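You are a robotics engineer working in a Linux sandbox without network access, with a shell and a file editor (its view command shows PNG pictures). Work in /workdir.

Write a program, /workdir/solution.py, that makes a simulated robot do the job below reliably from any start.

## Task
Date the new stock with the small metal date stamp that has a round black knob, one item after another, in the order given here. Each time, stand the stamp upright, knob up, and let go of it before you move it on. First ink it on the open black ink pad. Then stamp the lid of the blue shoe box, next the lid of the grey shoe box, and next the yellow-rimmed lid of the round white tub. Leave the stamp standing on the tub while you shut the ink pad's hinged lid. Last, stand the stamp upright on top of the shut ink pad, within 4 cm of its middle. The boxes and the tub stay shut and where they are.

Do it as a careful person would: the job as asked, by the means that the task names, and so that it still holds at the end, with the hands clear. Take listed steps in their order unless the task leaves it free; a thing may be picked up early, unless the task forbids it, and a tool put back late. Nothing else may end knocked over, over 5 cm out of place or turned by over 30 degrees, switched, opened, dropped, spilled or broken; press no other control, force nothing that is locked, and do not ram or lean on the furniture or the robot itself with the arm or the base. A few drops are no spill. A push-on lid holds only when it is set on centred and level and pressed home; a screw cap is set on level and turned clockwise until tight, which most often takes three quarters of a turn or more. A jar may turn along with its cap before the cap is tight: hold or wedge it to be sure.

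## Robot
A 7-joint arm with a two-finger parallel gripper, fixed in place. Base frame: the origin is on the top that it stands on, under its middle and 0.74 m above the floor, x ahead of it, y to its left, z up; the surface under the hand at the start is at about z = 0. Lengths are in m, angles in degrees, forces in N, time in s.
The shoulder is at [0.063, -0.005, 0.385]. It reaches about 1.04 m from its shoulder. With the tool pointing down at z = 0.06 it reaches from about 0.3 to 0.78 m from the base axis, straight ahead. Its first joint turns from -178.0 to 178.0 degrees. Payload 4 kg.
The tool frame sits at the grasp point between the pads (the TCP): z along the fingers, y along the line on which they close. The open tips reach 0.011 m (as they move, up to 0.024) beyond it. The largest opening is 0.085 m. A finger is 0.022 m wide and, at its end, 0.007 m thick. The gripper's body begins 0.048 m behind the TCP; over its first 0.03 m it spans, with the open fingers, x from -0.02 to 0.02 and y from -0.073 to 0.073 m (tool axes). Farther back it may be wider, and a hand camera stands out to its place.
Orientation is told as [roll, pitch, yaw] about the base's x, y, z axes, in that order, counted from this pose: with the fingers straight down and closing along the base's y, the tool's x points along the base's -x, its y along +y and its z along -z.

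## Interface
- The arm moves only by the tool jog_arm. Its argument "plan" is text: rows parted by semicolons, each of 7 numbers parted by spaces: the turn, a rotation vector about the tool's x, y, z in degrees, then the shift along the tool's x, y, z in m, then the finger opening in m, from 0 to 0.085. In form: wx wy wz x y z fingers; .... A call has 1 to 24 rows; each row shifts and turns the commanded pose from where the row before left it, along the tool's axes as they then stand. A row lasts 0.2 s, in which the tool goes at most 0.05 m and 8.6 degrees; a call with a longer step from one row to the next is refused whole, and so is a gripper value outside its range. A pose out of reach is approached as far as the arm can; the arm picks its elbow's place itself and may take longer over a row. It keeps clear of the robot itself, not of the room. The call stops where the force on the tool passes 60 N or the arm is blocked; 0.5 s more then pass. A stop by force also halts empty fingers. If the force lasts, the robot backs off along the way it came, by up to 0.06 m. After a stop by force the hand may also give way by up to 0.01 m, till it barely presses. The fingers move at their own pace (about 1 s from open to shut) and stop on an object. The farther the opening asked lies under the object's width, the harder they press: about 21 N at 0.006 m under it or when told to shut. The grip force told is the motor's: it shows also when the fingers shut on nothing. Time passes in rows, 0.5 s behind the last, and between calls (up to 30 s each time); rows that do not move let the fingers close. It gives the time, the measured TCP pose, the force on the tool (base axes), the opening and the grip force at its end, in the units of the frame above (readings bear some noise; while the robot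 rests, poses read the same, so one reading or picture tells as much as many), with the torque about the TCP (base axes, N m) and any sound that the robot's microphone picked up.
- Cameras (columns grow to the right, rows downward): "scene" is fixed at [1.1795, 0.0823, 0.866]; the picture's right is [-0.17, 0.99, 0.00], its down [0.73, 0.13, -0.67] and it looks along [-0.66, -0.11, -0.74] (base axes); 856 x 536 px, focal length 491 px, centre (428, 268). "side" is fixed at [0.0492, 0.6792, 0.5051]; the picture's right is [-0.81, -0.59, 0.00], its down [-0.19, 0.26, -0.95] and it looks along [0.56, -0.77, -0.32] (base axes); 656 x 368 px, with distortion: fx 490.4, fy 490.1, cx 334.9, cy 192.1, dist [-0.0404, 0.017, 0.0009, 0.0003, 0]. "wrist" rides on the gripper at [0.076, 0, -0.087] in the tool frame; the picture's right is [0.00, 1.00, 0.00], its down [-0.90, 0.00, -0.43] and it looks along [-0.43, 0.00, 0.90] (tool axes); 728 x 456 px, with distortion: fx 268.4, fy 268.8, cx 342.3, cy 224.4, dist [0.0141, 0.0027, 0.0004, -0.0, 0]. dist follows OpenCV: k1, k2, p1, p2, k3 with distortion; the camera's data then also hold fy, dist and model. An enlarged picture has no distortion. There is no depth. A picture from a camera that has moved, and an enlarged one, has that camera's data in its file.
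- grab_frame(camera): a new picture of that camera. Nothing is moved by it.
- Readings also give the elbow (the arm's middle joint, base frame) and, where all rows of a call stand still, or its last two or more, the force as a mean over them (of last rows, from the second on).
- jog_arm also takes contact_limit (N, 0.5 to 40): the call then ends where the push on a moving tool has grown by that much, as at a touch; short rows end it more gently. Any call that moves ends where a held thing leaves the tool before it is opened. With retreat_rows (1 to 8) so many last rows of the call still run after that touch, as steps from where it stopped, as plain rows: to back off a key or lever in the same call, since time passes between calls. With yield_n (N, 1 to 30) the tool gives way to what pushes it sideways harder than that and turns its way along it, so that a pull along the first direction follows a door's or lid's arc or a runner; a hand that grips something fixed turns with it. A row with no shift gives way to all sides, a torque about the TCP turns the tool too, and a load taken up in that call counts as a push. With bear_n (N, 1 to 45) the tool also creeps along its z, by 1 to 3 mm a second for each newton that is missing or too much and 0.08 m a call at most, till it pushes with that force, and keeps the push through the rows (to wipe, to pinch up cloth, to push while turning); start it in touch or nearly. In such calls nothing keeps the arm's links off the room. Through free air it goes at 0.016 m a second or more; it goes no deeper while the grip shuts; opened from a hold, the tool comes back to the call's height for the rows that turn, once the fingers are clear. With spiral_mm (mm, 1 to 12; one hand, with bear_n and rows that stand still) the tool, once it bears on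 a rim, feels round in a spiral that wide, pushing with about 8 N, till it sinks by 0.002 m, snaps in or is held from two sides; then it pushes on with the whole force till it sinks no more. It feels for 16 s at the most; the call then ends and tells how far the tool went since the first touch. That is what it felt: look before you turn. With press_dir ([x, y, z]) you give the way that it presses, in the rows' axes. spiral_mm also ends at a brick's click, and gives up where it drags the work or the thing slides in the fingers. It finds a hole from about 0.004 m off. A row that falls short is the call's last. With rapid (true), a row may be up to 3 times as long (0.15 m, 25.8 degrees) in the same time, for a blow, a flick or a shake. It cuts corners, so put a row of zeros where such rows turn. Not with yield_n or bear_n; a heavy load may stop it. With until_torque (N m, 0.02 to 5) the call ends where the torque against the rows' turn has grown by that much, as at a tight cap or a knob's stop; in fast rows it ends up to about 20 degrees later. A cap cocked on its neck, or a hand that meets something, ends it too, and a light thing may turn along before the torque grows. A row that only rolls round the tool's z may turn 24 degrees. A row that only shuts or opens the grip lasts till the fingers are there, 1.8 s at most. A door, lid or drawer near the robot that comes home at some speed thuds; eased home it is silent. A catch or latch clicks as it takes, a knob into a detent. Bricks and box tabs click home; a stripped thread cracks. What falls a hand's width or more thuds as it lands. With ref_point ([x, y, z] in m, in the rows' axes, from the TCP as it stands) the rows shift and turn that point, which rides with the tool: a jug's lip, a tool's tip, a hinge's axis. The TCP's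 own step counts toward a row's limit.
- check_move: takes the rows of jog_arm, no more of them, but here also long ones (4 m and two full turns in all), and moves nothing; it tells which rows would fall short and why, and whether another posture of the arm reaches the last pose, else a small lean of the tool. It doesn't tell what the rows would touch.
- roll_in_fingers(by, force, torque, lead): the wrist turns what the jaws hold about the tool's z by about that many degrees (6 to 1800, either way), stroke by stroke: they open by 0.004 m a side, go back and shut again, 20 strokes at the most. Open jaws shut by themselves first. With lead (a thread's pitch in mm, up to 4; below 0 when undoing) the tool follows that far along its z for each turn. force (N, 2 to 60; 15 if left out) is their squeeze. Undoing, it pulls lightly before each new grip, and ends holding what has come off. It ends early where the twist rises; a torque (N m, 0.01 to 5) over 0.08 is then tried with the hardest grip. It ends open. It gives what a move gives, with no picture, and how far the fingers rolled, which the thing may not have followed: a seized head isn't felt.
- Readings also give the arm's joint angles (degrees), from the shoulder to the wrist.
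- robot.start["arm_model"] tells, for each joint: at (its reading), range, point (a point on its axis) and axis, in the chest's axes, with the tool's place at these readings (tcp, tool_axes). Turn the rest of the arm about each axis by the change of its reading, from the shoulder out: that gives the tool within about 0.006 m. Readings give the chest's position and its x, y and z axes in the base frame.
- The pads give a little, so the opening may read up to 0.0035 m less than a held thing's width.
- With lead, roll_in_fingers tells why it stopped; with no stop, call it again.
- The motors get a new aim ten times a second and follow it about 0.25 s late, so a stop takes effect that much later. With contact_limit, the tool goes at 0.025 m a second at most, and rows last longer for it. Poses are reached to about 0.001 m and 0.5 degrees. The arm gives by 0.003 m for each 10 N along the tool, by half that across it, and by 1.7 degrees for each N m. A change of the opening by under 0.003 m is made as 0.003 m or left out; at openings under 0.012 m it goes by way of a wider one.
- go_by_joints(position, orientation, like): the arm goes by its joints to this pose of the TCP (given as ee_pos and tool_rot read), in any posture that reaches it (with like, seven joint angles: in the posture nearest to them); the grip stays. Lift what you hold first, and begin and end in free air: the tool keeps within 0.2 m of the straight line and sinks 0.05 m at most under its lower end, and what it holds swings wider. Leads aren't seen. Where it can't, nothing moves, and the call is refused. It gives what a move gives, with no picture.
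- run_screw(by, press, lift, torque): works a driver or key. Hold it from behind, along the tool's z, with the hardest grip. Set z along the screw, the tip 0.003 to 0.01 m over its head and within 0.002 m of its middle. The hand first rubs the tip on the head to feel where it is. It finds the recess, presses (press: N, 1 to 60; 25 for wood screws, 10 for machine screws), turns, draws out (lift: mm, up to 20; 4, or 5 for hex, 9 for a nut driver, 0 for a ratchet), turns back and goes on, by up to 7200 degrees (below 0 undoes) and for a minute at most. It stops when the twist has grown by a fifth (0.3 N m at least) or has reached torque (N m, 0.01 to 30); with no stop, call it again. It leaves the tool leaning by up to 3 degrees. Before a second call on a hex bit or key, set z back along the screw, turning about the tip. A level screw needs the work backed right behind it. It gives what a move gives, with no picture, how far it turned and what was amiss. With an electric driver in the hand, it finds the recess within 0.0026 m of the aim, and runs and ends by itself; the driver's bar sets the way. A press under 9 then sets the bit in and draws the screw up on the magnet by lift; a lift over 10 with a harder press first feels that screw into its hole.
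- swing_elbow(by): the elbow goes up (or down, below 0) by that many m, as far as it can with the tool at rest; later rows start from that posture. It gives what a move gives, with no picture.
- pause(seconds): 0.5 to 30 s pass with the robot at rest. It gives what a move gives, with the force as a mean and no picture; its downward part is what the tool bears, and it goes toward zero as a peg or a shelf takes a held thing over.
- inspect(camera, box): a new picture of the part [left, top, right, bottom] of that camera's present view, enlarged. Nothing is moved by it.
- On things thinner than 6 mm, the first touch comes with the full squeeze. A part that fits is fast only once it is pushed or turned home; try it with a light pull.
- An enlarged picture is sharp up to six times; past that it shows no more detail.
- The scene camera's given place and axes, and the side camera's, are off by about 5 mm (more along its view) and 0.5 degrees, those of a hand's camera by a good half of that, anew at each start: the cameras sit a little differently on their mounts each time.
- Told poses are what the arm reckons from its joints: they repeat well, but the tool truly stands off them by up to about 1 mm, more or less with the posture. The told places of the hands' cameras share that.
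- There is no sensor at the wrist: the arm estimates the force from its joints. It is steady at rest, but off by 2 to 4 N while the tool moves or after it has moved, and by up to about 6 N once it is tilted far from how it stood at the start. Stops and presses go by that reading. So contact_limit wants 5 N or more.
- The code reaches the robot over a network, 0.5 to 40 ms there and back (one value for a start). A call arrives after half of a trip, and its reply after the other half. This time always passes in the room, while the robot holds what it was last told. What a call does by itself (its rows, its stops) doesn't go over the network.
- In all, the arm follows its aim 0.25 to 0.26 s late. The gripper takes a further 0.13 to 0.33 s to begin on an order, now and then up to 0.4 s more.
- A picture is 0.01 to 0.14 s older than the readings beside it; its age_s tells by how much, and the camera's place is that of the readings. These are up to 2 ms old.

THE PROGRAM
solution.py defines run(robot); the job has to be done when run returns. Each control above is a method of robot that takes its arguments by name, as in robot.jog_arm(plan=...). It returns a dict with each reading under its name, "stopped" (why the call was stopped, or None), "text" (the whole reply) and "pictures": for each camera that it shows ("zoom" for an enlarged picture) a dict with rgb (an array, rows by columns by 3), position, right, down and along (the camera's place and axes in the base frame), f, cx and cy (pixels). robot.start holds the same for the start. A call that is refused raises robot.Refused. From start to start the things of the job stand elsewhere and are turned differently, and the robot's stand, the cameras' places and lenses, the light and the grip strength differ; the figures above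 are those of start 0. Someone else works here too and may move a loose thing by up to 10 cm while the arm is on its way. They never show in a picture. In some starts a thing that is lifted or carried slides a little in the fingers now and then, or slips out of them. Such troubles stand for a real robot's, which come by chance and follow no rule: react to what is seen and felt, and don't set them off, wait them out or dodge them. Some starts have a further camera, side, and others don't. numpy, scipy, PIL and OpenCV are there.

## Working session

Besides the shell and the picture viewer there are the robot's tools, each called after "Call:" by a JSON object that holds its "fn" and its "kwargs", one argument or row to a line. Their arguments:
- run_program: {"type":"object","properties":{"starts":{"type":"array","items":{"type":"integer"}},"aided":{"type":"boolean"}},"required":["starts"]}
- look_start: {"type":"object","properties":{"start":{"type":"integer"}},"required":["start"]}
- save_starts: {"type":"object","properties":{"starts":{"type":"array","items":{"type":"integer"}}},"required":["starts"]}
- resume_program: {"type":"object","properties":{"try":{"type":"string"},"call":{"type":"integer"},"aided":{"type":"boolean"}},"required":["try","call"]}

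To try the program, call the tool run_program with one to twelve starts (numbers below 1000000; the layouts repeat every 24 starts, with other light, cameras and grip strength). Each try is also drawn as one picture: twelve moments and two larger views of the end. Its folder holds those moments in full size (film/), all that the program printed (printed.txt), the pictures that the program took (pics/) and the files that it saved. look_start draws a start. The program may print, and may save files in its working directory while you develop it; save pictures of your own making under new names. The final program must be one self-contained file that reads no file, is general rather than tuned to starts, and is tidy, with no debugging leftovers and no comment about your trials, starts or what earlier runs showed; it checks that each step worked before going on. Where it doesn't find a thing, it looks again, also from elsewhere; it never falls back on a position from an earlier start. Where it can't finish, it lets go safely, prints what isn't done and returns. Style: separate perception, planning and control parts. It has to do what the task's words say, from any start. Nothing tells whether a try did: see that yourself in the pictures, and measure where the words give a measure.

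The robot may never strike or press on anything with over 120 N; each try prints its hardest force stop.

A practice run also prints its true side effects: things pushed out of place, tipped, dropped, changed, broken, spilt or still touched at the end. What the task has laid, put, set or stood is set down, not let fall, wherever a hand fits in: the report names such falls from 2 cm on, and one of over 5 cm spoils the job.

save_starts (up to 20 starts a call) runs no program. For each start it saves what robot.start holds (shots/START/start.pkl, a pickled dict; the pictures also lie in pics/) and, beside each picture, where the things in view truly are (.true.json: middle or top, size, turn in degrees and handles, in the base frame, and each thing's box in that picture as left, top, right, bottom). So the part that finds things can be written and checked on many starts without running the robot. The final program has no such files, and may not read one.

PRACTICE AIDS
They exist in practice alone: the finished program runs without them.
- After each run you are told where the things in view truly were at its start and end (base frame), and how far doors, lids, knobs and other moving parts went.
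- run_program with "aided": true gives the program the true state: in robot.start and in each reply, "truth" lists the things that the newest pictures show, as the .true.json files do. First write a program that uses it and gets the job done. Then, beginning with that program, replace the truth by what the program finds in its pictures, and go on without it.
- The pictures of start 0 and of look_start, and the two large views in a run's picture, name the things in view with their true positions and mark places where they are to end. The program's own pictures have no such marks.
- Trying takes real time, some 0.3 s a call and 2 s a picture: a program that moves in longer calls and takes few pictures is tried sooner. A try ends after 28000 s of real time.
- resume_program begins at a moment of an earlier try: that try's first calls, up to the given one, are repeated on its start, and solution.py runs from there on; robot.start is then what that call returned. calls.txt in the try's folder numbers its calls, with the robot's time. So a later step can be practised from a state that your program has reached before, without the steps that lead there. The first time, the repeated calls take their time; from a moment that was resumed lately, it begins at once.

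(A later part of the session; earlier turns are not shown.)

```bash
        cost = (self.station_cost(poses) + np.repeat([extra for extra, _ in spots], len(HEADINGS))
                + self.righting_cost(poses[:, :3] + axes @ grip.stamp.knob,
                                     direction_of(axes @ grip.stamp.axes[:, 2])))
        cost[clearance(shifted(poses, 0.008 * UP), grip.stamp.point(STAMP_SKIN),
                       self.solids(Stamp)) < 0.005] = np.inf
        return cost, poses

    def placings(self, grip, kind, hand):
        """Where to put the held stamp: on the target, else stood or laid at a stopover."""
        def in_order(cost, poses, on_target=False):
            turn = np.abs(self.kinematics.swing(poses) - self.kinematics.swing(hand)) / 300.0
            return [Move(pose, on_target=on_target) for pose in best_poses(cost + turn, poses, 5)]

        if kind is not None:
            yield from in_order(*self.standings(grip, self.spots_on(self.things[kind])), True)
        yield from in_order(*self.standings(grip, self.free_spots(hand[:3])))
        yield from in_order(*self.layings(grip, hand[:3]))

    # ---- how to take the stamp

    def knob_poses(self, leans, headings, hand):
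        """Poses that take the knob, by lean (rows) and heading (columns), and their costs."""
        stamp = self.things[Stamp]
        poses = self.around(stamp.knob, leans, headings)
        rise = 0.013 * np.sin(np.radians(min(stamp.tilt, 90.0)))
        poses[..., :3] += rise * unit(UP - hand_axes(poses)[..., 2])
        cost = (self.station_cost(poses) + np.abs(poses[..., 3:] - hand[3:]).sum(axis=-1) / 300.0
                + 3.0 * ~self.sees(backed_off(poses, LOOK_DISTANCE), stamp))
        body = stamp.solids()[0]
        shut = clearance(poses.reshape(-1, 5), np.vstack(self.skins[KNOB_OPENING]),
                         [*self.solids(Stamp), body])
        return np.where(shut.reshape(cost.shape) < 0.002, np.inf, cost), poses

    def picks_to_stand(self, spots, hand):
        """Picks after which the stamp can be stood on one of the spots."""
        stamp = self.things[Stamp]
        if stamp.upright:
            cost, poses = self.knob_poses(LEANS, None, hand)
            across = np.sin(np.radians(poses[..., 3] - direction_of(stamp.axes[:, 0])))
            cost += across ** 2
        else:
            headings = direction_of(stamp.axes[:, 2]) + np.array([0.0, 180.0])
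            cost, poses = self.knob_poses(LEANS, headings, hand)
            cost, poses = cost.reshape(-1, 1), poses.reshape(-1, 1, 5)
        swing = self.kinematics.swing
        for row in np.flatnonzero(np.isfinite(cost).any(axis=1)):
            place_cost, places = self.standings(Grip.at(poses[row, 0], stamp), spots)
            turn = np.abs(swing(poses[row])[:, None] - swing(places)) / 300.0
            cost[row] += (place_cost + turn).min(axis=1)
        return [Move(pose) for pose in best_poses(cost, poses)]

    def picks_to_lay(self, hand):
        """Picks, also askew, after which a lying stamp can be laid down better."""
        stamp = self.things[Stamp]
        skews = np.tile(np.arange(-45.0, 46.0, 15.0), 2)
        headings = direction_of(stamp.axes[:, 2]) + skews + np.repeat([0.0, 180.0], len(skews) // 2)
        cost, poses = self.knob_poses(LEANS[::2], headings, hand)
        cost, poses = (cost + (skews / 20.0) ** 2).ravel(), poses.reshape(-1, 5)
        chosen = cheapest(cost, poses, 6)
        totals = [cost[index] + self.layings(Grip.at(poses[index], stamp), stamp.knob)[0].min()
                  for index in chosen]
        return [Move(pose) for pose in best_poses(np.array(totals), poses[chosen])]

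    def drags(self):
        """Ways to press the shut fingertips on the lying stamp's body and slide it into the open."""
        stamp = self.things[Stamp]
        offsets = np.array(list(itertools.product([0.0, -0.012, 0.012], [0.0], [0.0, -0.008, 0.008])))
        presses = stamp.point(offsets + np.mean(STAMP_BODY, axis=0))
        presses[:, 2] = stamp.point(corners(*STAMP_BODY))[:, 2].max()
        poses = np.array([self.around(press, np.arange(0.0, 46.0, 15.0)) for press in presses])
        tips = np.sign(poses[..., 4:]) * [-0.011, 0.0, 0.0] + finger_reach(0.0) * UP
        poses[..., :3] -= (hand_axes(poses) @ tips[..., None])[..., 0]
        cost = self.station_cost(poses, 0.0) + 80.0 * np.linalg.norm(offsets, axis=1)[:, None, None]

        lengths = np.arange(0.02, 0.25, 0.02)
        turns = turned("z", np.arange(0, 360, 15)) @ self.things[GreyBox].axes[:, 0]
        shifts = lengths[:, None, None] * turns
        worth = self.worth_of_shifts(shifts) - 8.0 * lengths[:, None]
        moves = []
        for pose in best_poses(cost, poses):
            ends = shifted(np.tile(pose, (*shifts.shape[:2], 1)), shifts)
            end_cost = self.cost(ends.reshape(-1, 5), 0.0, self.solids(Stamp)).reshape(worth.shape)
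            gain = worth - 0.3 * np.maximum.accumulate(end_cost)
            best = np.unravel_index(gain.argmax(), gain.shape)
            if np.isfinite(gain[best]) and lengths[best[0]] > 0.03:
                moves.append((gain[best], Move(pose, drag_to=ends[best])))
        return [move for _, move in ranked(moves)]

    def worth_of_shifts(self, shifts):
        """How good it would be to have slid the stamp by each shift, given by length (rows) and
        direction (columns); minus infinity where something is in the way or support ends."""
        stamp, others = self.things[Stamp], self.besides(Stamp)
        skin = stamp.point(STAMP_SKIN)
        body = stamp.point(np.mean(STAMP_BODY, axis=0))
        level = level_under(body, others)
        walls = solids_of([thing for thing in others if not level_under(body, [thing])])
        gap, gap_now = (np.min([wall.distance(points).min(axis=-1) for wall in walls], axis=0)
                        for points in (skin + shifts[..., None, :], skin))
        supported = (np.all([level_under(body + shifts + step, others) == level
                             for step in level_shifts(0.02, 0.02)], axis=0) if level
                     else depth_within(self.table_points, body + shifts)
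                     > min(depth_within(self.table_points, body) - 0.005, 0.03))
        possible = np.minimum.accumulate(supported & (gap > min(gap_now, 0.005) - 0.003))
        knobs = (stamp.knob + shifts).reshape(-1, 3)
        righting = self.righting_cost(knobs, direction_of(stamp.axes[:, 2])).reshape(gap.shape)
        radius = level_distance(body + shifts, self.kinematics.shoulder)
        worth = (150.0 * gap.clip(max=0.08) - 0.3 * righting.clip(max=20.0)
                 - 40.0 * (np.abs(radius - 0.52) - 0.16).clip(0.0))
        return np.where(possible, worth, -np.inf)

    def picks(self, kind, hand):
        """Ways to go about the stamp, the most direct first."""
        stamp = self.things[Stamp]
        yield from self.picks_to_stand(self.spots_on(self.things[kind]), hand)
        yield from self.picks_to_stand(self.free_spots(stamp.knob), hand)
        if not stamp.upright:
            yield from self.picks_to_lay(hand)
            yield from self.drags()

    # ---- the lid, and ways between poses

    def lid_sweeps(self, hand):
        """Paths on which the shut fingertips push the pad's lid down, the best first."""
        pad = self.things[Pad]
        angles = np.linspace(pad.lid_angle + 22.0, 7.0, int(pad.lid_angle / 7.0) + 3)
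        lids = [replace(pad, lid_angle=angle).lid() for angle in angles]
        touches = np.array([lid.point([0.0, -LID_PUSH_RADIUS, LID_THICKNESS]) for lid in lids])
        normals = np.array([lid.axes[:, 2] for lid in lids])
        stances = self.around(pad.origin, np.arange(-10.0, 61.0, 10.0)).reshape(-1, 5)
        axes = hand_axes(stances)
        tips = corners((-0.010, -0.007, 0.020), (0.010, 0.007, finger_reach(0.0))) @ axes.transpose(0, 2, 1)
        middle = tips.mean(axis=1, keepdims=True)
        depth = ((middle - tips) @ normals.T).max(axis=1)
        paths = np.repeat(stances[:, None], len(angles), axis=1)
        paths[..., :3] = touches + depth[..., None] * normals - middle
        above = shifted(paths[:, 0], 0.07 * UP)

        skin = np.vstack(self.skins[0.0])
        costs = [self.cost(above, READY_OPENING, self.solids(), 0.012)]
        for poses, angle in zip(paths.transpose(1, 0, 2)[::3], angles[::3]):
            moving = replace(pad, lid_angle=min(angle, pad.lid_angle))
            gap = clearance(poses, skin[skin[:, 2] < -0.012], moving.solids())
            costs.append(self.cost(poses, 0.0, self.solids(Pad), 0.008) + crowding(gap, 0.004, 0.015))
        across = np.sin(np.radians(stances[:, 3] - direction_of(pad.axes[:, 0])))
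        hooked = (axes[..., 2] @ pad.axes[:, 1]).clip(0.0)
        cost = (np.max(costs, axis=0) + np.abs(stances[:, 4]) / 30.0 + 0.3 * across ** 2
                + 2.0 * hooked + np.abs(stances[:, 3:] - hand[3:]).sum(axis=1) / 300.0)
        return [np.vstack([above[index], paths[index]]) for index in cheapest(cost, stances)]

    def routes(self, start, goal, opening, grip):
        """Clear ways from one pose to another, the low and easy ones first."""
        solids = self.solids()
        points = np.vstack([*self.skins[KNOB_OPENING], grip.stamp.point(STAMP_SKIN)] if grip
                           else self.skins[opening])
        at_ends = clearance(np.array([start, goal]), points, solids).min()
        least = min(at_ends - 0.002, CARRY_GAP)
        ways = [(0.0, [start, goal])] if at_ends > 0.01 else []
        for lift in np.arange(0.0, 0.25, 0.015):
            up, over = (np.r_[pose[:2], max(start[2], goal[2]) + lift, pose[3:]]
                        for pose in (start, goal))
            for extra, middle in ((0.1, up), (0.3, self.arc_between(up, over)),
                                  (0.5, np.r_[up[:3], over[3:]]), (0.5, np.r_[over[:3], up[3:]])):
                ways.append((extra + 25.0 * lift, [start, up, middle, over, goal]))
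        found = []
        for extra, way in ways:
            poses = sampled(way, 0.015)
            strain = self.arm_cost(poses)[min(3, len(poses) - 1):]
            aloft = sampled(way[1:-1], 0.015) if len(way) > 2 else poses[:0]
            if (np.isfinite(strain).all() and clearance(poses, points, solids).min() >= least
                    and (clearance(aloft, points, solids) >= CARRY_GAP).all()):
                found.append((-extra - 0.5 * strain.max(), way[1:]))
            if len(found) == 8:
                break
        return [way for _, way in ranked(found)]

    def arc_between(self, first, second):
        """The pose halfway between two, on an arc about the robot's base."""
        shoulder, middle = self.kinematics.shoulder[:2], (first + second) / 2
        radius = (level_distance(first, shoulder) + level_distance(second, shoulder)) / 2
        middle[:2] = shoulder + radius * unit(middle[:2] - shoulder)
        return middle


''')
s=open('src/1_basics.py').read()
s=s.replace('''def tool_frame(reading):''','''def frame_of(pose):
    return Thing(pose[:3], hand_axes(pose))


def tool_frame(reading):''')
open('src/1_basics.py','w').write(s)

s=open('src/2b_search.py').read()
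old=s[s.index('    def confirm(self, candidate):'):s.index('    def measure_lid')]
s=s.replace(old,'''    def measure(self, candidate):
        """Fit a thing with the hand's camera where it is thought to be: (confidence, thing)."""
        kind, middle = type(candidate), middle_of(candidate)
        view = self.close_view(middle, LOOKS[kind].extent)
        if view is None:
            return 0.0, candidate
        things = self.besides(kind)
        others = meshes_of(*things)
        score, thing = best_fits([candidate], view, 0.02, others)[0]
        for rival_score, rival in search(candidate, view, things, near(candidate, 0.12), 2,
                                         [middle])[:1]:
            if rival_score > score + 0.06:
                score, thing = rival_score, rival
        if kind is Stamp and DOUBTFUL < score < SURE + 0.1 * (not thing.upright):
            propped = resting_stamps(view.camera.position, thing.knob, PROPPED, things)
            for rival_score, rival in best_fits(propped, view, 0.008, others, 6,
                                                (0.004, 0.004, 0.001, 8, 8, 8))[:1]:
                if rival_score > score + 0.10:
                    score, thing = rival_score, rival
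        return score, thing

    def sight(self, kind):
        """Measure a thing from where the hand is, also if it has been moved; True if it shows."""
        known = self.things[kind]
        fits = [self.measure(known)]
        if fits[0][0] < LIKELY:
            fits += [self.measure(thing) for _, thing in
                     self.candidates(known, [self.view("wrist")], near(known, 0.16))[:2]]
        score, thing = ranked(fits)[0]
        if score > LIKELY:
            self.things[kind] = thing
        return score > LIKELY

''')
open('src/2b_search.py','w').write(s)
E
cat > src/4_control.py <<'E'
# ======================================================================================
# Control
# ======================================================================================

MAX_ROWS = 24
TOUCH_FORCE = 7.0
BUMP_FORCE = 13.0
DRAG_FORCE = 10.0


class Arm:
    """Moves the hand through poses. A move that fails, or loses the stamp, raises Setback."""

    def __init__(self, robot, kinematics):
        self.robot = robot
        self.kinematics = kinematics
        self.reading = robot.start
        self.opening = WIDE_OPEN
        self.grip = None

    @property
    def frame(self):
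        return tool_frame(self.reading)

    @property
    def pose(self):
        frame = self.frame
        bearing = self.kinematics.bearing(frame.origin)
        heading = bearing + wrapped(direction_of(frame.axes[:, 1]) + 90.0 - bearing)
        return np.r_[frame.origin, heading,
                     np.degrees(np.arctan2(frame.axes[2, 0], -frame.axes[2, 2]))]

    @property
    def holds_knob(self):
        return self.opening == 0.0 and abs(self.reading["opening"] - KNOB_OPENING) < 0.006

    def note(self, reading):
        self.reading = reading
        if self.grip and not self.holds_knob:
            raise Setback("the stamp has left the fingers")

    def is_at(self, pose):
        frame = self.frame
        turn = Rotation.from_matrix(frame.axes.T @ hand_axes(pose)).magnitude()
        return (not self.reading["stopped"] and turn < 0.05
                and np.linalg.norm(frame.origin - pose[:3]) < 0.008)

    def plan_text(self, poses):
        rows, frame = [], self.frame
        for pose in poses:
            turn = Rotation.from_matrix(frame.axes.T @ hand_axes(pose)).as_rotvec(degrees=True)
            rows.append([*turn, *frame.local(pose[:3]), self.opening])
            frame = frame_of(pose)
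        return "; ".join(" ".join(f"{value:.5f}" for value in row) for row in rows)

    def reaches(self, way):
        """Whether the arm, from its present posture, can follow the waypoints."""
        for stride in (0.1, 0.2, 0.4, 1.0):
            poses = sampled([self.pose, *way], stride, 150.0 * stride)
            if len(poses) <= MAX_ROWS:
                break
        try:
            return "fall short" not in self.robot.check_move(plan=self.plan_text(poses))["text"]
        except self.robot.Refused:
            return False

    def follow(self, way, stride=0.03, **options):
        """Go through the waypoints; False where the hand was stopped or fell short."""
        poses = sampled([self.pose, *way], stride)
        folded = self.kinematics.joints(poses)[0][:, 3].max() > FOLDED_ELBOW and not options
        rows = 6 if folded else MAX_ROWS - 4
        for chunk in np.array_split(poses, -(-len(poses) // rows)):
            self.note(self.robot.jog_arm(plan=self.plan_text([*chunk, chunk[-1]]), **options))
            if not self.is_at(chunk[-1]):
                return False
            if not options:
                self.keep_elbow_up()
        return True

    def move(self, way, stride=0.03, **options):
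        if not self.follow(way, stride, **options):
            raise Setback("the hand was stopped on its way")

    def keep_elbow_up(self):
        """The elbow drifts sideways as the arm moves, and plans count on it being on top."""
        shoulder = self.kinematics.shoulder
        sideways = unit(np.cross(UP, self.kinematics.wrist(self.pose) - shoulder))
        if abs((self.reading["elbow"] - shoulder) @ sideways) > 0.07:
            self.note(self.robot.swing_elbow(by=0.25))

    def touch_down(self, depth, stride=0.004):
        """Creep down by up to a depth; True where the hand met something."""
        return not self.follow([shifted(self.pose, -depth * UP)], stride, contact_limit=TOUCH_FORCE)

    def drag(self, shift):
        """Slide what lies under the fingertips along, pressing on it all the way."""
        options = {"bear_n": DRAG_FORCE, "press_dir": self.frame.axes.T.dot(-UP).tolist()}
        self.note(self.robot.jog_arm(plan=self.plan_text([self.pose] * 5), **options))
        poses = sampled([self.pose, shifted(self.pose, shift)], 0.011)
        self.note(self.robot.jog_arm(plan=self.plan_text(poses), **options))

    def change_posture(self, pose):
        """Go to a pose in free air by the joints, to the posture with the elbow up."""
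        turn = Rotation.from_matrix(hand_axes(pose) @ np.diag([-1.0, 1.0, -1.0]))
        try:
            self.note(self.robot.go_by_joints(
                position=pose[:3].tolist(), orientation=turn.as_euler("xyz", True).tolist(),
                like=self.kinematics.joints(pose[None])[0][0].tolist()))
        except self.robot.Refused:
            return False
        return self.is_at(pose)

    def set_fingers(self, opening):
        """Open or shut the fingers, and so give up any grip."""
        self.grip = None
        if opening != self.opening:
            self.opening = opening
            self.note(self.robot.jog_arm(plan=f"0 0 0 0 0 0 {opening}"))

    def rest(self, seconds):
        self.note(self.robot.pause(seconds=seconds))


E
cat > src/5_job.py <<'E'
# ======================================================================================
# The job
# ======================================================================================

ROUNDS_PER_STEP = 30
KINDS = (BlueBox, GreyBox, Tub, Pad, Stamp)


def has_moved(before, after):
    marks = LOOKS[type(before)].marks
    if isinstance(before, Stamp):
        marks = np.outer([KNOB_HEIGHT, 0.03], UP)
    return np.linalg.norm(after.point(marks) - before.point(marks), axis=1).max() > 0.005


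def stands_on(stamp, target):
    reach = 0.035 if isinstance(target, Pad) else 0.04 + target.leeway
    return (stamp.upright and abs(stamp.origin[2] - target.top) < 0.005
            and level_distance(stamp.origin, target.origin) < reach)


class Job:
    def __init__(self, robot):
        self.kinematics = Kinematics(robot.start)
        self.arm = Arm(robot, self.kinematics)
        self.eyes = Eyes(robot, self.arm)
        self.things = self.eyes.things
        self.planner = Planner(self.kinematics, self.things, self.eyes.room)
        self.last_stamp = None

    def steps(self):
        """Each step's name, and one round of work on it that tells whether it is done."""
        return [("find the things", self.survey),
                ("ink the stamp", lambda: self.stand_stamp_on(Pad)),
                ("stamp the blue box", lambda: self.stand_stamp_on(BlueBox)),
                ("stamp the grey box", lambda: self.stand_stamp_on(GreyBox)),
                ("stamp the tub", lambda: self.stand_stamp_on(Tub)),
                ("shut the ink pad", self.shut_pad),
                ("stand the stamp on the shut pad", lambda: self.stand_stamp_on(Pad))]

    def persist(self, work):
        reason = "it did not work out"
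        for _ in range(ROUNDS_PER_STEP):
            try:
                if work():
                    return
            except Setback as setback:
                reason = str(setback)
                self.recover()
        raise Unfinished(reason)

    # ---- getting about

    def travel(self, goal, then=()):
        """Go to a pose by a clear way; False, without moving, if the arm has none."""
        arm = self.arm
        for way in self.planner.routes(arm.pose, goal, arm.opening, arm.grip)[:3]:
            if arm.reaches([*way, *then]):
                arm.move(way)
                return True
        return False

    def travel_for(self, options, way_of):
        """Go to the start of the first option whose way the arm can follow, and give it."""
        for option in options:
            goal, *then = way_of(option)
            if self.travel(goal, then):
                return option
        self.go_home()
        raise Setback("there is no way to reach it")

    def go_home(self, turn=0.0):
        """Go high over the middle of the things, into the posture that plans start from."""
        arm = self.arm
        places = [thing.origin for thing in self.things.values() if not isinstance(thing, Box)]
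        home = self.planner.home(self.kinematics.bearing(np.mean(places or [arm.pose[:3]], axis=0))
                                 + turn)
        arm.follow([shifted(arm.pose, max(0.3 - arm.pose[2], 0.0) * UP)])
        arm.follow([np.r_[home[:3], arm.pose[3:]]])
        if not arm.change_posture(home):
            arm.follow([home])

    def recover(self):
        """After a setback: note a lost stamp, and take the hand clear of what it is near."""
        arm = self.arm
        if arm.grip and arm.holds_knob:
            try:
                arm.follow([shifted(arm.pose, 0.04 * UP)], contact_limit=BUMP_FORCE)
                return
            except Setback:
                pass
        if arm.grip:
            self.last_stamp = arm.grip.stamp.placed_in(arm.frame)
            arm.set_fingers(READY_OPENING)
            arm.rest(1.5)
        if arm.pose[2] < 0.25:
            arm.follow([backed_off(arm.pose, 0.06)], 0.02)
        arm.set_fingers(READY_OPENING)

    # ---- looking

    def survey(self):
        """Find all five things, from more places if need be, and measure the ink pad."""
        for turn in (0.0, 25.0, -25.0):
            self.go_home(turn)
            self.eyes.discover(self.eyes.all_views())
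            self.eyes.review("wrist")
            missing = [kind.label for kind in KINDS if kind not in self.things]
            if not missing:
                self.planner.note_table()
                self.inspect_pad()
                if self.things[Pad].shut:
                    raise Setback("the ink pad is not open")
                return True
        raise Unfinished("not found: " + ", ".join(missing))

    def examine(self, candidate):
        """Measure a thing from close by, from several sides if need be: (confidence, thing)."""
        best = 0.0, candidate
        distance = 0.21 + (LOOKS[type(candidate)].extent - LOOKS[Stamp].extent)
        for pose in self.planner.viewpoints(candidate, distance, 3):
            if best[0] < SURE and self.travel(pose):
                best = ranked([best, self.eyes.measure(best[1] if best[0] > LIKELY else candidate)])[0]
        return best

    def find(self, last):
        """Look for a thing where it was last, then farther off, from one place after another."""
        kind = type(last)
        if not self.arm.grip:
            self.arm.set_fingers(WIDE_OPEN)
        below = replace(last, origin=last.origin * [1.0, 1.0, 0.0])
        rounds = [(pose, near(last, 0.3)) for pose in self.planner.viewpoints(below, 0.42, 3)]
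        rounds += [(pose, self.eyes.within_reach) for thing in self.things.values()
                   for pose in self.planner.viewpoints(thing, 0.42, 1)]
        examined = []
        for pose, allowed in rounds:
            self.travel(pose)
            views = [self.eyes.review("wrist"), *map(self.eyes.view, self.eyes.fixed_cameras)]
            for _, candidate in self.eyes.candidates(last, views, allowed, 6)[:4]:
                if all(level_distance(middle_of(candidate), middle_of(other)) > 0.04
                       for _, other in examined):
                    examined.append(self.examine(candidate))
                    if examined[-1][0] > SURE:
                        break
            if examined and ranked(examined)[0][0] > LIKELY:
                self.things[kind] = ranked(examined)[0][1]
                return
        raise Unfinished(f"the {kind.label} is nowhere to be seen")

    def still_there(self, kind):
        """Measure a thing anew, or search for it; True if the hand's plan for it still holds."""
        before, pose = self.things[kind], self.arm.pose
        if not self.planner.sees(pose, before):
            return True
        if self.eyes.sight(kind):
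            return not has_moved(before, self.things[kind])
        if kind is Stamp:
            self.last_stamp = self.things.pop(Stamp)
        self.find(before)
        return False

    def inspect_pad(self):
        self.travel_for(self.planner.viewpoints(self.things[Pad], 0.27, 4), lambda pose: [pose])
        if not self.eyes.sight(Pad):
            self.find(self.things[Pad])
        self.eyes.measure_lid()

    # ---- the stamp

    def stand_stamp_on(self, kind):
        if not self.arm.grip:
            self.take_stamp(kind)
        return bool(self.arm.grip) and self.put_stamp(kind)

    def take_stamp(self, kind):
        """Take the stamp by its knob, or slide it to where that can be done."""
        arm = self.arm
        if Stamp not in self.things:
            self.find(self.last_stamp)
        self.eyes.review("scene")
        arm.set_fingers(READY_OPENING)
        move = self.travel_for(self.planner.picks(kind, arm.pose),
                               lambda move: [backed_off(move.pose, LOOK_DISTANCE), move.pose])
        planned_for = self.things[Stamp]
        if not self.still_there(Stamp):
            return
        stamp = self.things[Stamp]
        pose = shifted(move.pose, stamp.knob - planned_for.knob)
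        if move.drag_to is not None:
            self.drag_stamp(pose, move.drag_to[:3] - move.pose[:3])
            return
        arm.move([backed_off(pose, 0.04)], 0.02)
        arm.move([pose], 0.005, contact_limit=BUMP_FORCE)
        arm.set_fingers(0.0)
        if not arm.holds_knob:
            arm.set_fingers(READY_OPENING)
            raise Setback("the fingers missed the stamp's knob")
        arm.grip = Grip.at(pose, self.things.pop(Stamp))

    def drag_stamp(self, pose, shift):
        arm, stamp = self.arm, self.things[Stamp]
        arm.set_fingers(0.0)
        arm.move([backed_off(pose, 0.04)], 0.02)
        arm.move([shifted(pose, 0.012 * UP)], 0.005, contact_limit=BUMP_FORCE)
        if not arm.touch_down(0.022):
            raise Setback("the fingertips missed the stamp")
        arm.drag(shift)
        self.last_stamp = replace(self.things.pop(Stamp), origin=stamp.origin + shift)
        arm.move([shifted(arm.pose, 0.015 * UP), backed_off(arm.pose, LOOK_DISTANCE)], 0.02)

    def put_stamp(self, kind):
        """Put the held stamp on the target, or at a stopover; True if it stands on the target."""
        arm = self.arm
        moves = self.planner.placings(arm.grip, kind, arm.pose)
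        move, _ = self.travel_for(
            ((move, first) for move in moves for first in self.first_stops(move)),
            lambda option: [option[1], shifted(option[0].pose, HOVER_HEIGHT * UP), option[0].pose])
        place = move.pose
        if move.on_target:
            planned_for = self.things[kind]
            if not self.eyes.sight(kind):
                self.find(planned_for)
                return False
            shift = self.things[kind].origin - planned_for.origin
            if np.linalg.norm(shift) > 0.02:
                return False
            place = shifted(place, shift)
            self.travel_for([shifted(place, HOVER_HEIGHT * UP)], lambda pose: [pose])
        self.set_down(place)
        self.still_there(Stamp)
        return move.on_target and stands_on(self.things[Stamp], self.things[kind])

    def first_stops(self, move):
        if move.on_target:
            return self.planner.lookouts(move.pose, self.arm.grip)
        return [shifted(move.pose, HOVER_HEIGHT * UP)]

    def set_down(self, place):
        """Lower the stamp until it bears on something at the right height, and let go."""
        arm = self.arm
        touched = arm.touch_down(arm.pose[2] - place[2] + 0.010)
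        if not touched or arm.pose[2] - place[2] > 0.015:
            raise Setback("the stamp did not come to rest where it should")
        self.things[Stamp] = arm.grip.stamp.placed_in(frame_of(place))
        arm.set_fingers(READY_OPENING)
        arm.move([backed_off(arm.pose, LOOK_DISTANCE)], 0.02)

    # ---- the lid

    def shut_pad(self):
        arm = self.arm
        self.eyes.review("scene")
        self.inspect_pad()
        if self.things[Pad].shut:
            return True
        arm.set_fingers(READY_OPENING)
        path = self.travel_for(self.planner.lid_sweeps(arm.pose), lambda path: path[::3])
        if self.still_there(Pad):
            arm.set_fingers(0.0)
            arm.move(path[1:], 0.005, contact_limit=BUMP_FORCE)
            arm.touch_down(0.014, 0.001)
            self.things[Pad] = replace(self.things[Pad], lid_angle=0.0)
            arm.move([shifted(arm.pose, 0.08 * UP)], 0.02)
            arm.set_fingers(READY_OPENING)
        return False

    # ---- the end

    def withdraw(self):
        """Put down what is still held, and take the hand clear."""
        for _ in range(3):
            try:
                if self.arm.grip:
                    self.put_stamp(None)
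                self.arm.move([shifted(self.arm.pose, 0.08 * UP)])
                return
            except Setback:
                self.recover()
            except Unfinished:
                return
        if self.arm.grip:
            self.arm.touch_down(self.arm.pose[2])
            self.arm.set_fingers(READY_OPENING)
            self.arm.follow([backed_off(self.arm.pose, LOOK_DISTANCE)], 0.02)


def run(robot):
    job = Job(robot)
    steps = job.steps()
    try:
        while steps:
            job.persist(steps[0][1])
            steps.pop(0)
    except (Unfinished, robot.Refused) as reason:
        print(f"Not done: {', '.join(name for name, _ in steps)} ({reason}).")
    job.withdraw()
E
cat > dev/build.sh <<'E'
cd /workdir; cat src/1_basics.py src/2a_engine.py src/2b_search.py src/3_planning.py src/4_control.py src/5_job.py > ${OUT:-solution.py}; for f in "$@"; do cat $f >> ${OUT:-solution.py}; done
E
cat > dev/offline_plan.py <<'E'
exec(open('dev/common.py').read())
for f in('src/1_basics.py','src/2a_engine.py','src/2b_search.py','src/3_planning.py','src/4_control.py','src/5_job.py','dev/vis.py'): exec(open(f).read())
class Fake:
    def __init__(s,st): s.start=st
def setup(n):
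    s,k=shot(n); j=Job(Fake(s)); T=true_things(k)
    err=[round(1000*np.linalg.norm(j.things[k].origin-T[k].origin)) if k in j.things else None for k in KINDS]
    j.things.update(T); j.planner.note_table(); return j,err
if __name__=='__main__':
  for n in range(int(sys.argv[1]),int(sys.argv[2])):
    t0=time.time(); j,err=setup(n); pl=j.planner; K=j.kinematics; line=f'{n} {err} '
    hand=pl.viewpoints(j.things[Pad],.27,4)[0]; j4=0
    def go(goal,op,grip):
        global hand,j4
        r=pl.routes(hand,goal,op,grip)
        if r: j4=max(j4,K.joints(sampled([hand,*r[0]],.02))[0][:,3].max())
        hand=goal; return '' if r else '!'
    for i,kind in enumerate((Pad,BlueBox,GreyBox,Tub,Pad)):
        if i==4:
            sw=pl.lid_sweeps(hand); line+=' lid(%d,%d)'%(K.swing(sw[0][0]),sw[0][0][4])+go(sw[0][0],READY_OPENING,None); j.things[Pad]=replace(j.things[Pad],lid_angle=0.)
        mv=next(pl.picks(kind,hand)); f=go(backed_off(mv.pose,.1),READY_OPENING,None); hand=mv.pose
        g=Grip.at(mv.pose,j.things.pop(Stamp)); pc=next(pl.placings(g,kind,hand)); lo=pl.lookouts(pc.pose,g); f+=go(lo[0],0.,g); f+=go(shifted(pc.pose,.02*UP),0.,g)
        j.things[Stamp]=g.stamp.placed_in(frame_of(pc.pose)); hand=backed_off(pc.pose,.1)
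        line+=' %s[L%d %d>%d o%d c%.0f+%.0f%s%s%s]'%(kind.__name__[0],mv.pose[4],K.swing(mv.pose),K.swing(pc.pose),1000*level_distance(j.things[Stamp].origin,j.things[kind].origin),pl.arm_cost(mv.pose[None])[0],pl.arm_cost(pc.pose[None])[0],'' if pc.on_target else ' STOPOVER','' if len(lo)>1 else ' NOLOOK',f)
    print(line,'J4',round(j4),'%.0fs'%(time.time()-t0),flush=True)
E
export OMP_NUM_THREADS=1; python dev/offline_plan.py 0 10 > /tmp/a 2>&1 & python dev/offline_plan.py 10 20 > /tmp/b 2>&1; wait; cat /tmp/a /tmp/b
```

```text
0 [2, 13, 4, 7, 3]  P[L-25 60>100 o0 c0+0] B[L-35 110>140 o0 c0+0] G[L-35 139>129 o0 c0+0] T[L-25 129>129 o0 c0+0] lid(154,20) P[L-25 129>129 o0 c0+0] J4 123 9s
1 [5, 8, 2, 4, 14]  P[L-35 0>-60 o0 c0+0] B[L-35 -59>139 o0 c0+1!] G[L-35 139>119 o0 c1+0] T[L-20 119>119 o0 c0+0] lid(51,60) P[L30 90>50 o0 c0+0] J4 134 10s
2 [9, 7, 7, 8, 13]  P[L5 90>70 o0 c0+1] B[L20 70>10 o0 c0+0] G[L20 20>-30 o59 c0+0] T[L50 -110>10 o0 c1+0] lid(57,10) P[L50 10>30 o0 c0+0] J4 126 9s
3 [13, 3, 7, 2, 8]  P[L-20 -40>-60 o0 c0+0] B[L-25 -60>-140 o0 c0+0] G[L20 -40>-60 o0 c0+0!] T[L25 -70>0 o0 c0+0] lid(-49,-10) P[L30 -20>70 o0 c0+0] J4 121 9s
4 [9, 8, 9, 16, 2]  P[L-25 -50>-70 o0 c0+0] B[L25 50>10 o0 c0+0] G[L25 10>-50 o0 c0+0] T[L45 -60>-10 o0 c0+0] lid(-78,10) P[L40 0>20 o0 c0+0] J4 124 9s
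5 [9, 4, 6, 7, 9]  P[L-30 10>-130 o0 c0+0] B[L50 50>-10 o0 c0+0!] G[L50 -10>-40 o0 c0+0] T[L65 -40>0 o0 c0+1] lid(-56,30) P[L65 0>0 o0 c1+0] J4 126 7s
6 [1, 7, 4, 6, 0]  P[L-5 20>20 o0 c0+0] B[L30 39>-50 o0 c0+0] G[L-30 130>90 o0 c0+0!] T[L-20 90>90 o0 c0+0] lid(58,10) P[L5 70>70 o0 c0+0] J4 121 10s
7 [15, 6, 14, 19, 18]  P[L15 20>30 o0 c0+0] B[L-10 20>10 o0 c0+0] G[L-20 9>-79 o0 c0+0] T[L-20 -80>-80 o0 c0+0] lid(-110,20) P[L5 -80>-80 o0 c0+0] J4 125 10s
8 [6, 3, 6, 90, 5]  P[L-20 -80>-80 o0 c0+0] B[L25 -20>0 o0 c0+0] G[L25 -20>-60 o0 c0+0] T[L45 -70>0 o0 c0+0] lid(-134,20) P[L40 0>-20 o0 c1+0] J4 133 9s
Traceback (most recent call last):
  File "/workdir/dev/offline_plan.py", line 20, in <module>
    sw=pl.lid_sweeps(hand); line+=' lid(%d,%d)'%(K.swing(sw[0][0]),sw[0][0][4])+go(sw[0][0],READY_OPENING,None); j.things[Pad]=replace(j.things[Pad],lid_angle=0.)
                                                         ~~^^^
IndexError: list index out of range
10 [4, 6, 3, 4, 4]  P[L-20 -90>-90 o0 c0+0] B[L-10 -90>-89 o0 c0+0] G[L-15 -89>-79 o60 c0+0] T[L-15 -79>-79 o0 c0+0] lid(-60,30) P[L5 -80>-80 o0 c0+0] J4 123 12s
11 [8, 7, 3, 5, 4]  P[L-5 -100>-70 o0 c1+0] B[L30 -40>-10 o0 c0+0] G[L35 -30>-60 o0 c0+0] T[L20 -60>-50 o0 c0+0] lid(118,30) P[L-25 120>140 o0 c0+0] J4 123 10s
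12 [9, 14, 8, 11, 5]  P[L-25 70>10 o0 c0+0] B[L-40 10>150 o0 c0+0] G[L-45 139>129 o0 c0+0] T[L-45 119>149 o0 c0+0] lid(8,-10) P[L35 -10>70 o0 c0+0] J4 122 9s
13 [13, 16, 12, 5, 19]  P[L-25 -50>0 o0 c0+0] B[L30 -30>0 o0 c0+1] G[L35 0>-40 o0 c0+0] T[L25 -50>-20 o0 c0+0] lid(-141,30) P[L25 -10>-30 o0 c0+0] J4 127 9s
14 [6, 6, 5, 6, 6]  P[L-5 100>100 o0 c0+0] B[L20 100>20 o0 c0+0] G[L20 30>-70 o0 c0+0] T[L20 -70>0 o0 c0+0] lid(-98,20) P[L25 10>9 o0 c0+0] J4 123 10s
15 [7, 3, 5, 3, 4]  P[L-20 -60>-70 o0 c0+0] B[L-25 -70>140 o0 c0+0!] G[L-30 130>90 o0 c0+1] T[L-30 70>-130 o0 c1+0] lid(7,30) P[L25 40>40 o0 c0+0] J4 122 9s
16 [13, 2, 11, 7, 11]  P[L-35 60>100 o0 c0+0] B[L35 40>0 o0 c0+0] G[L35 -10>-50 o0 c0+0] T[L60 -60>0 o0 c0+0] lid(-78,40) P[L60 0>-20 o0 c0+0] J4 128 8s
17 [11, 15, 9, 7, 2]  P[L-20 80>0 o0 c0+0] B[L-35 0>130 o0 c0+0] G[L-35 129>109 o0 c0+0] T[L-40 109>149 o0 c0+0] lid(83,30) P[L30 0>70 o0 c0+0] J4 124 8s
18 [8, 3, 10, 15, 17]  P[L-20 -110>-110 o0 c0+0] B[L-30 -120>-140 o0 c0+0] G[L-30 -140>30 o0 c0+1] T[L-25 50>130 o0 c1+0] lid(70,20) P[L20 -40>10 o0 c0+0] J4 124 9s
Traceback (most recent call last):
  File "/workdir/dev/offline_plan.py", line 20, in <module>
    sw=pl.lid_sweeps(hand); line+=' lid(%d,%d)'%(K.swing(sw[0][0]),sw[0][0][4])+go(sw[0][0],READY_OPENING,None); j.things[Pad]=replace(j.things[Pad],lid_angle=0.)
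                                                         ~~^^^
IndexError: list index out of range
```

```bash
cd /workdir; ls; ls src dev runs | head -100; wc -l src/*.py
```

```text
dev
pics
runs
shots
solution.py
src
start0
dev:
aided_job.py
base.py
build.sh
common.py
g2.py
grid.py
nullfit.py
offline_plan.py
recs.py
s.png
sheet.py
sheet0.png
sheet1.png
sheet10.png
sheet2.png
sheet3.png
t1.py
t2.py
t3.py
t4.py
t5.py
t6.py
test_drag.py
v1.py
vis.py

runs:
002_start0
003_start0
004_start0
004_start12
004_start16
004_start5
004_start7
004_start8
005_start0
006_start0

src:
1_basics.py
2a_engine.py
2b_search.py
3_planning.py
4_control.py
5_job.py
  313 src/1_basics.py
  234 src/2a_engine.py
  338 src/2b_search.py
  470 src/3_planning.py
  123 src/4_control.py
  296 src/5_job.py
 1774 total
```

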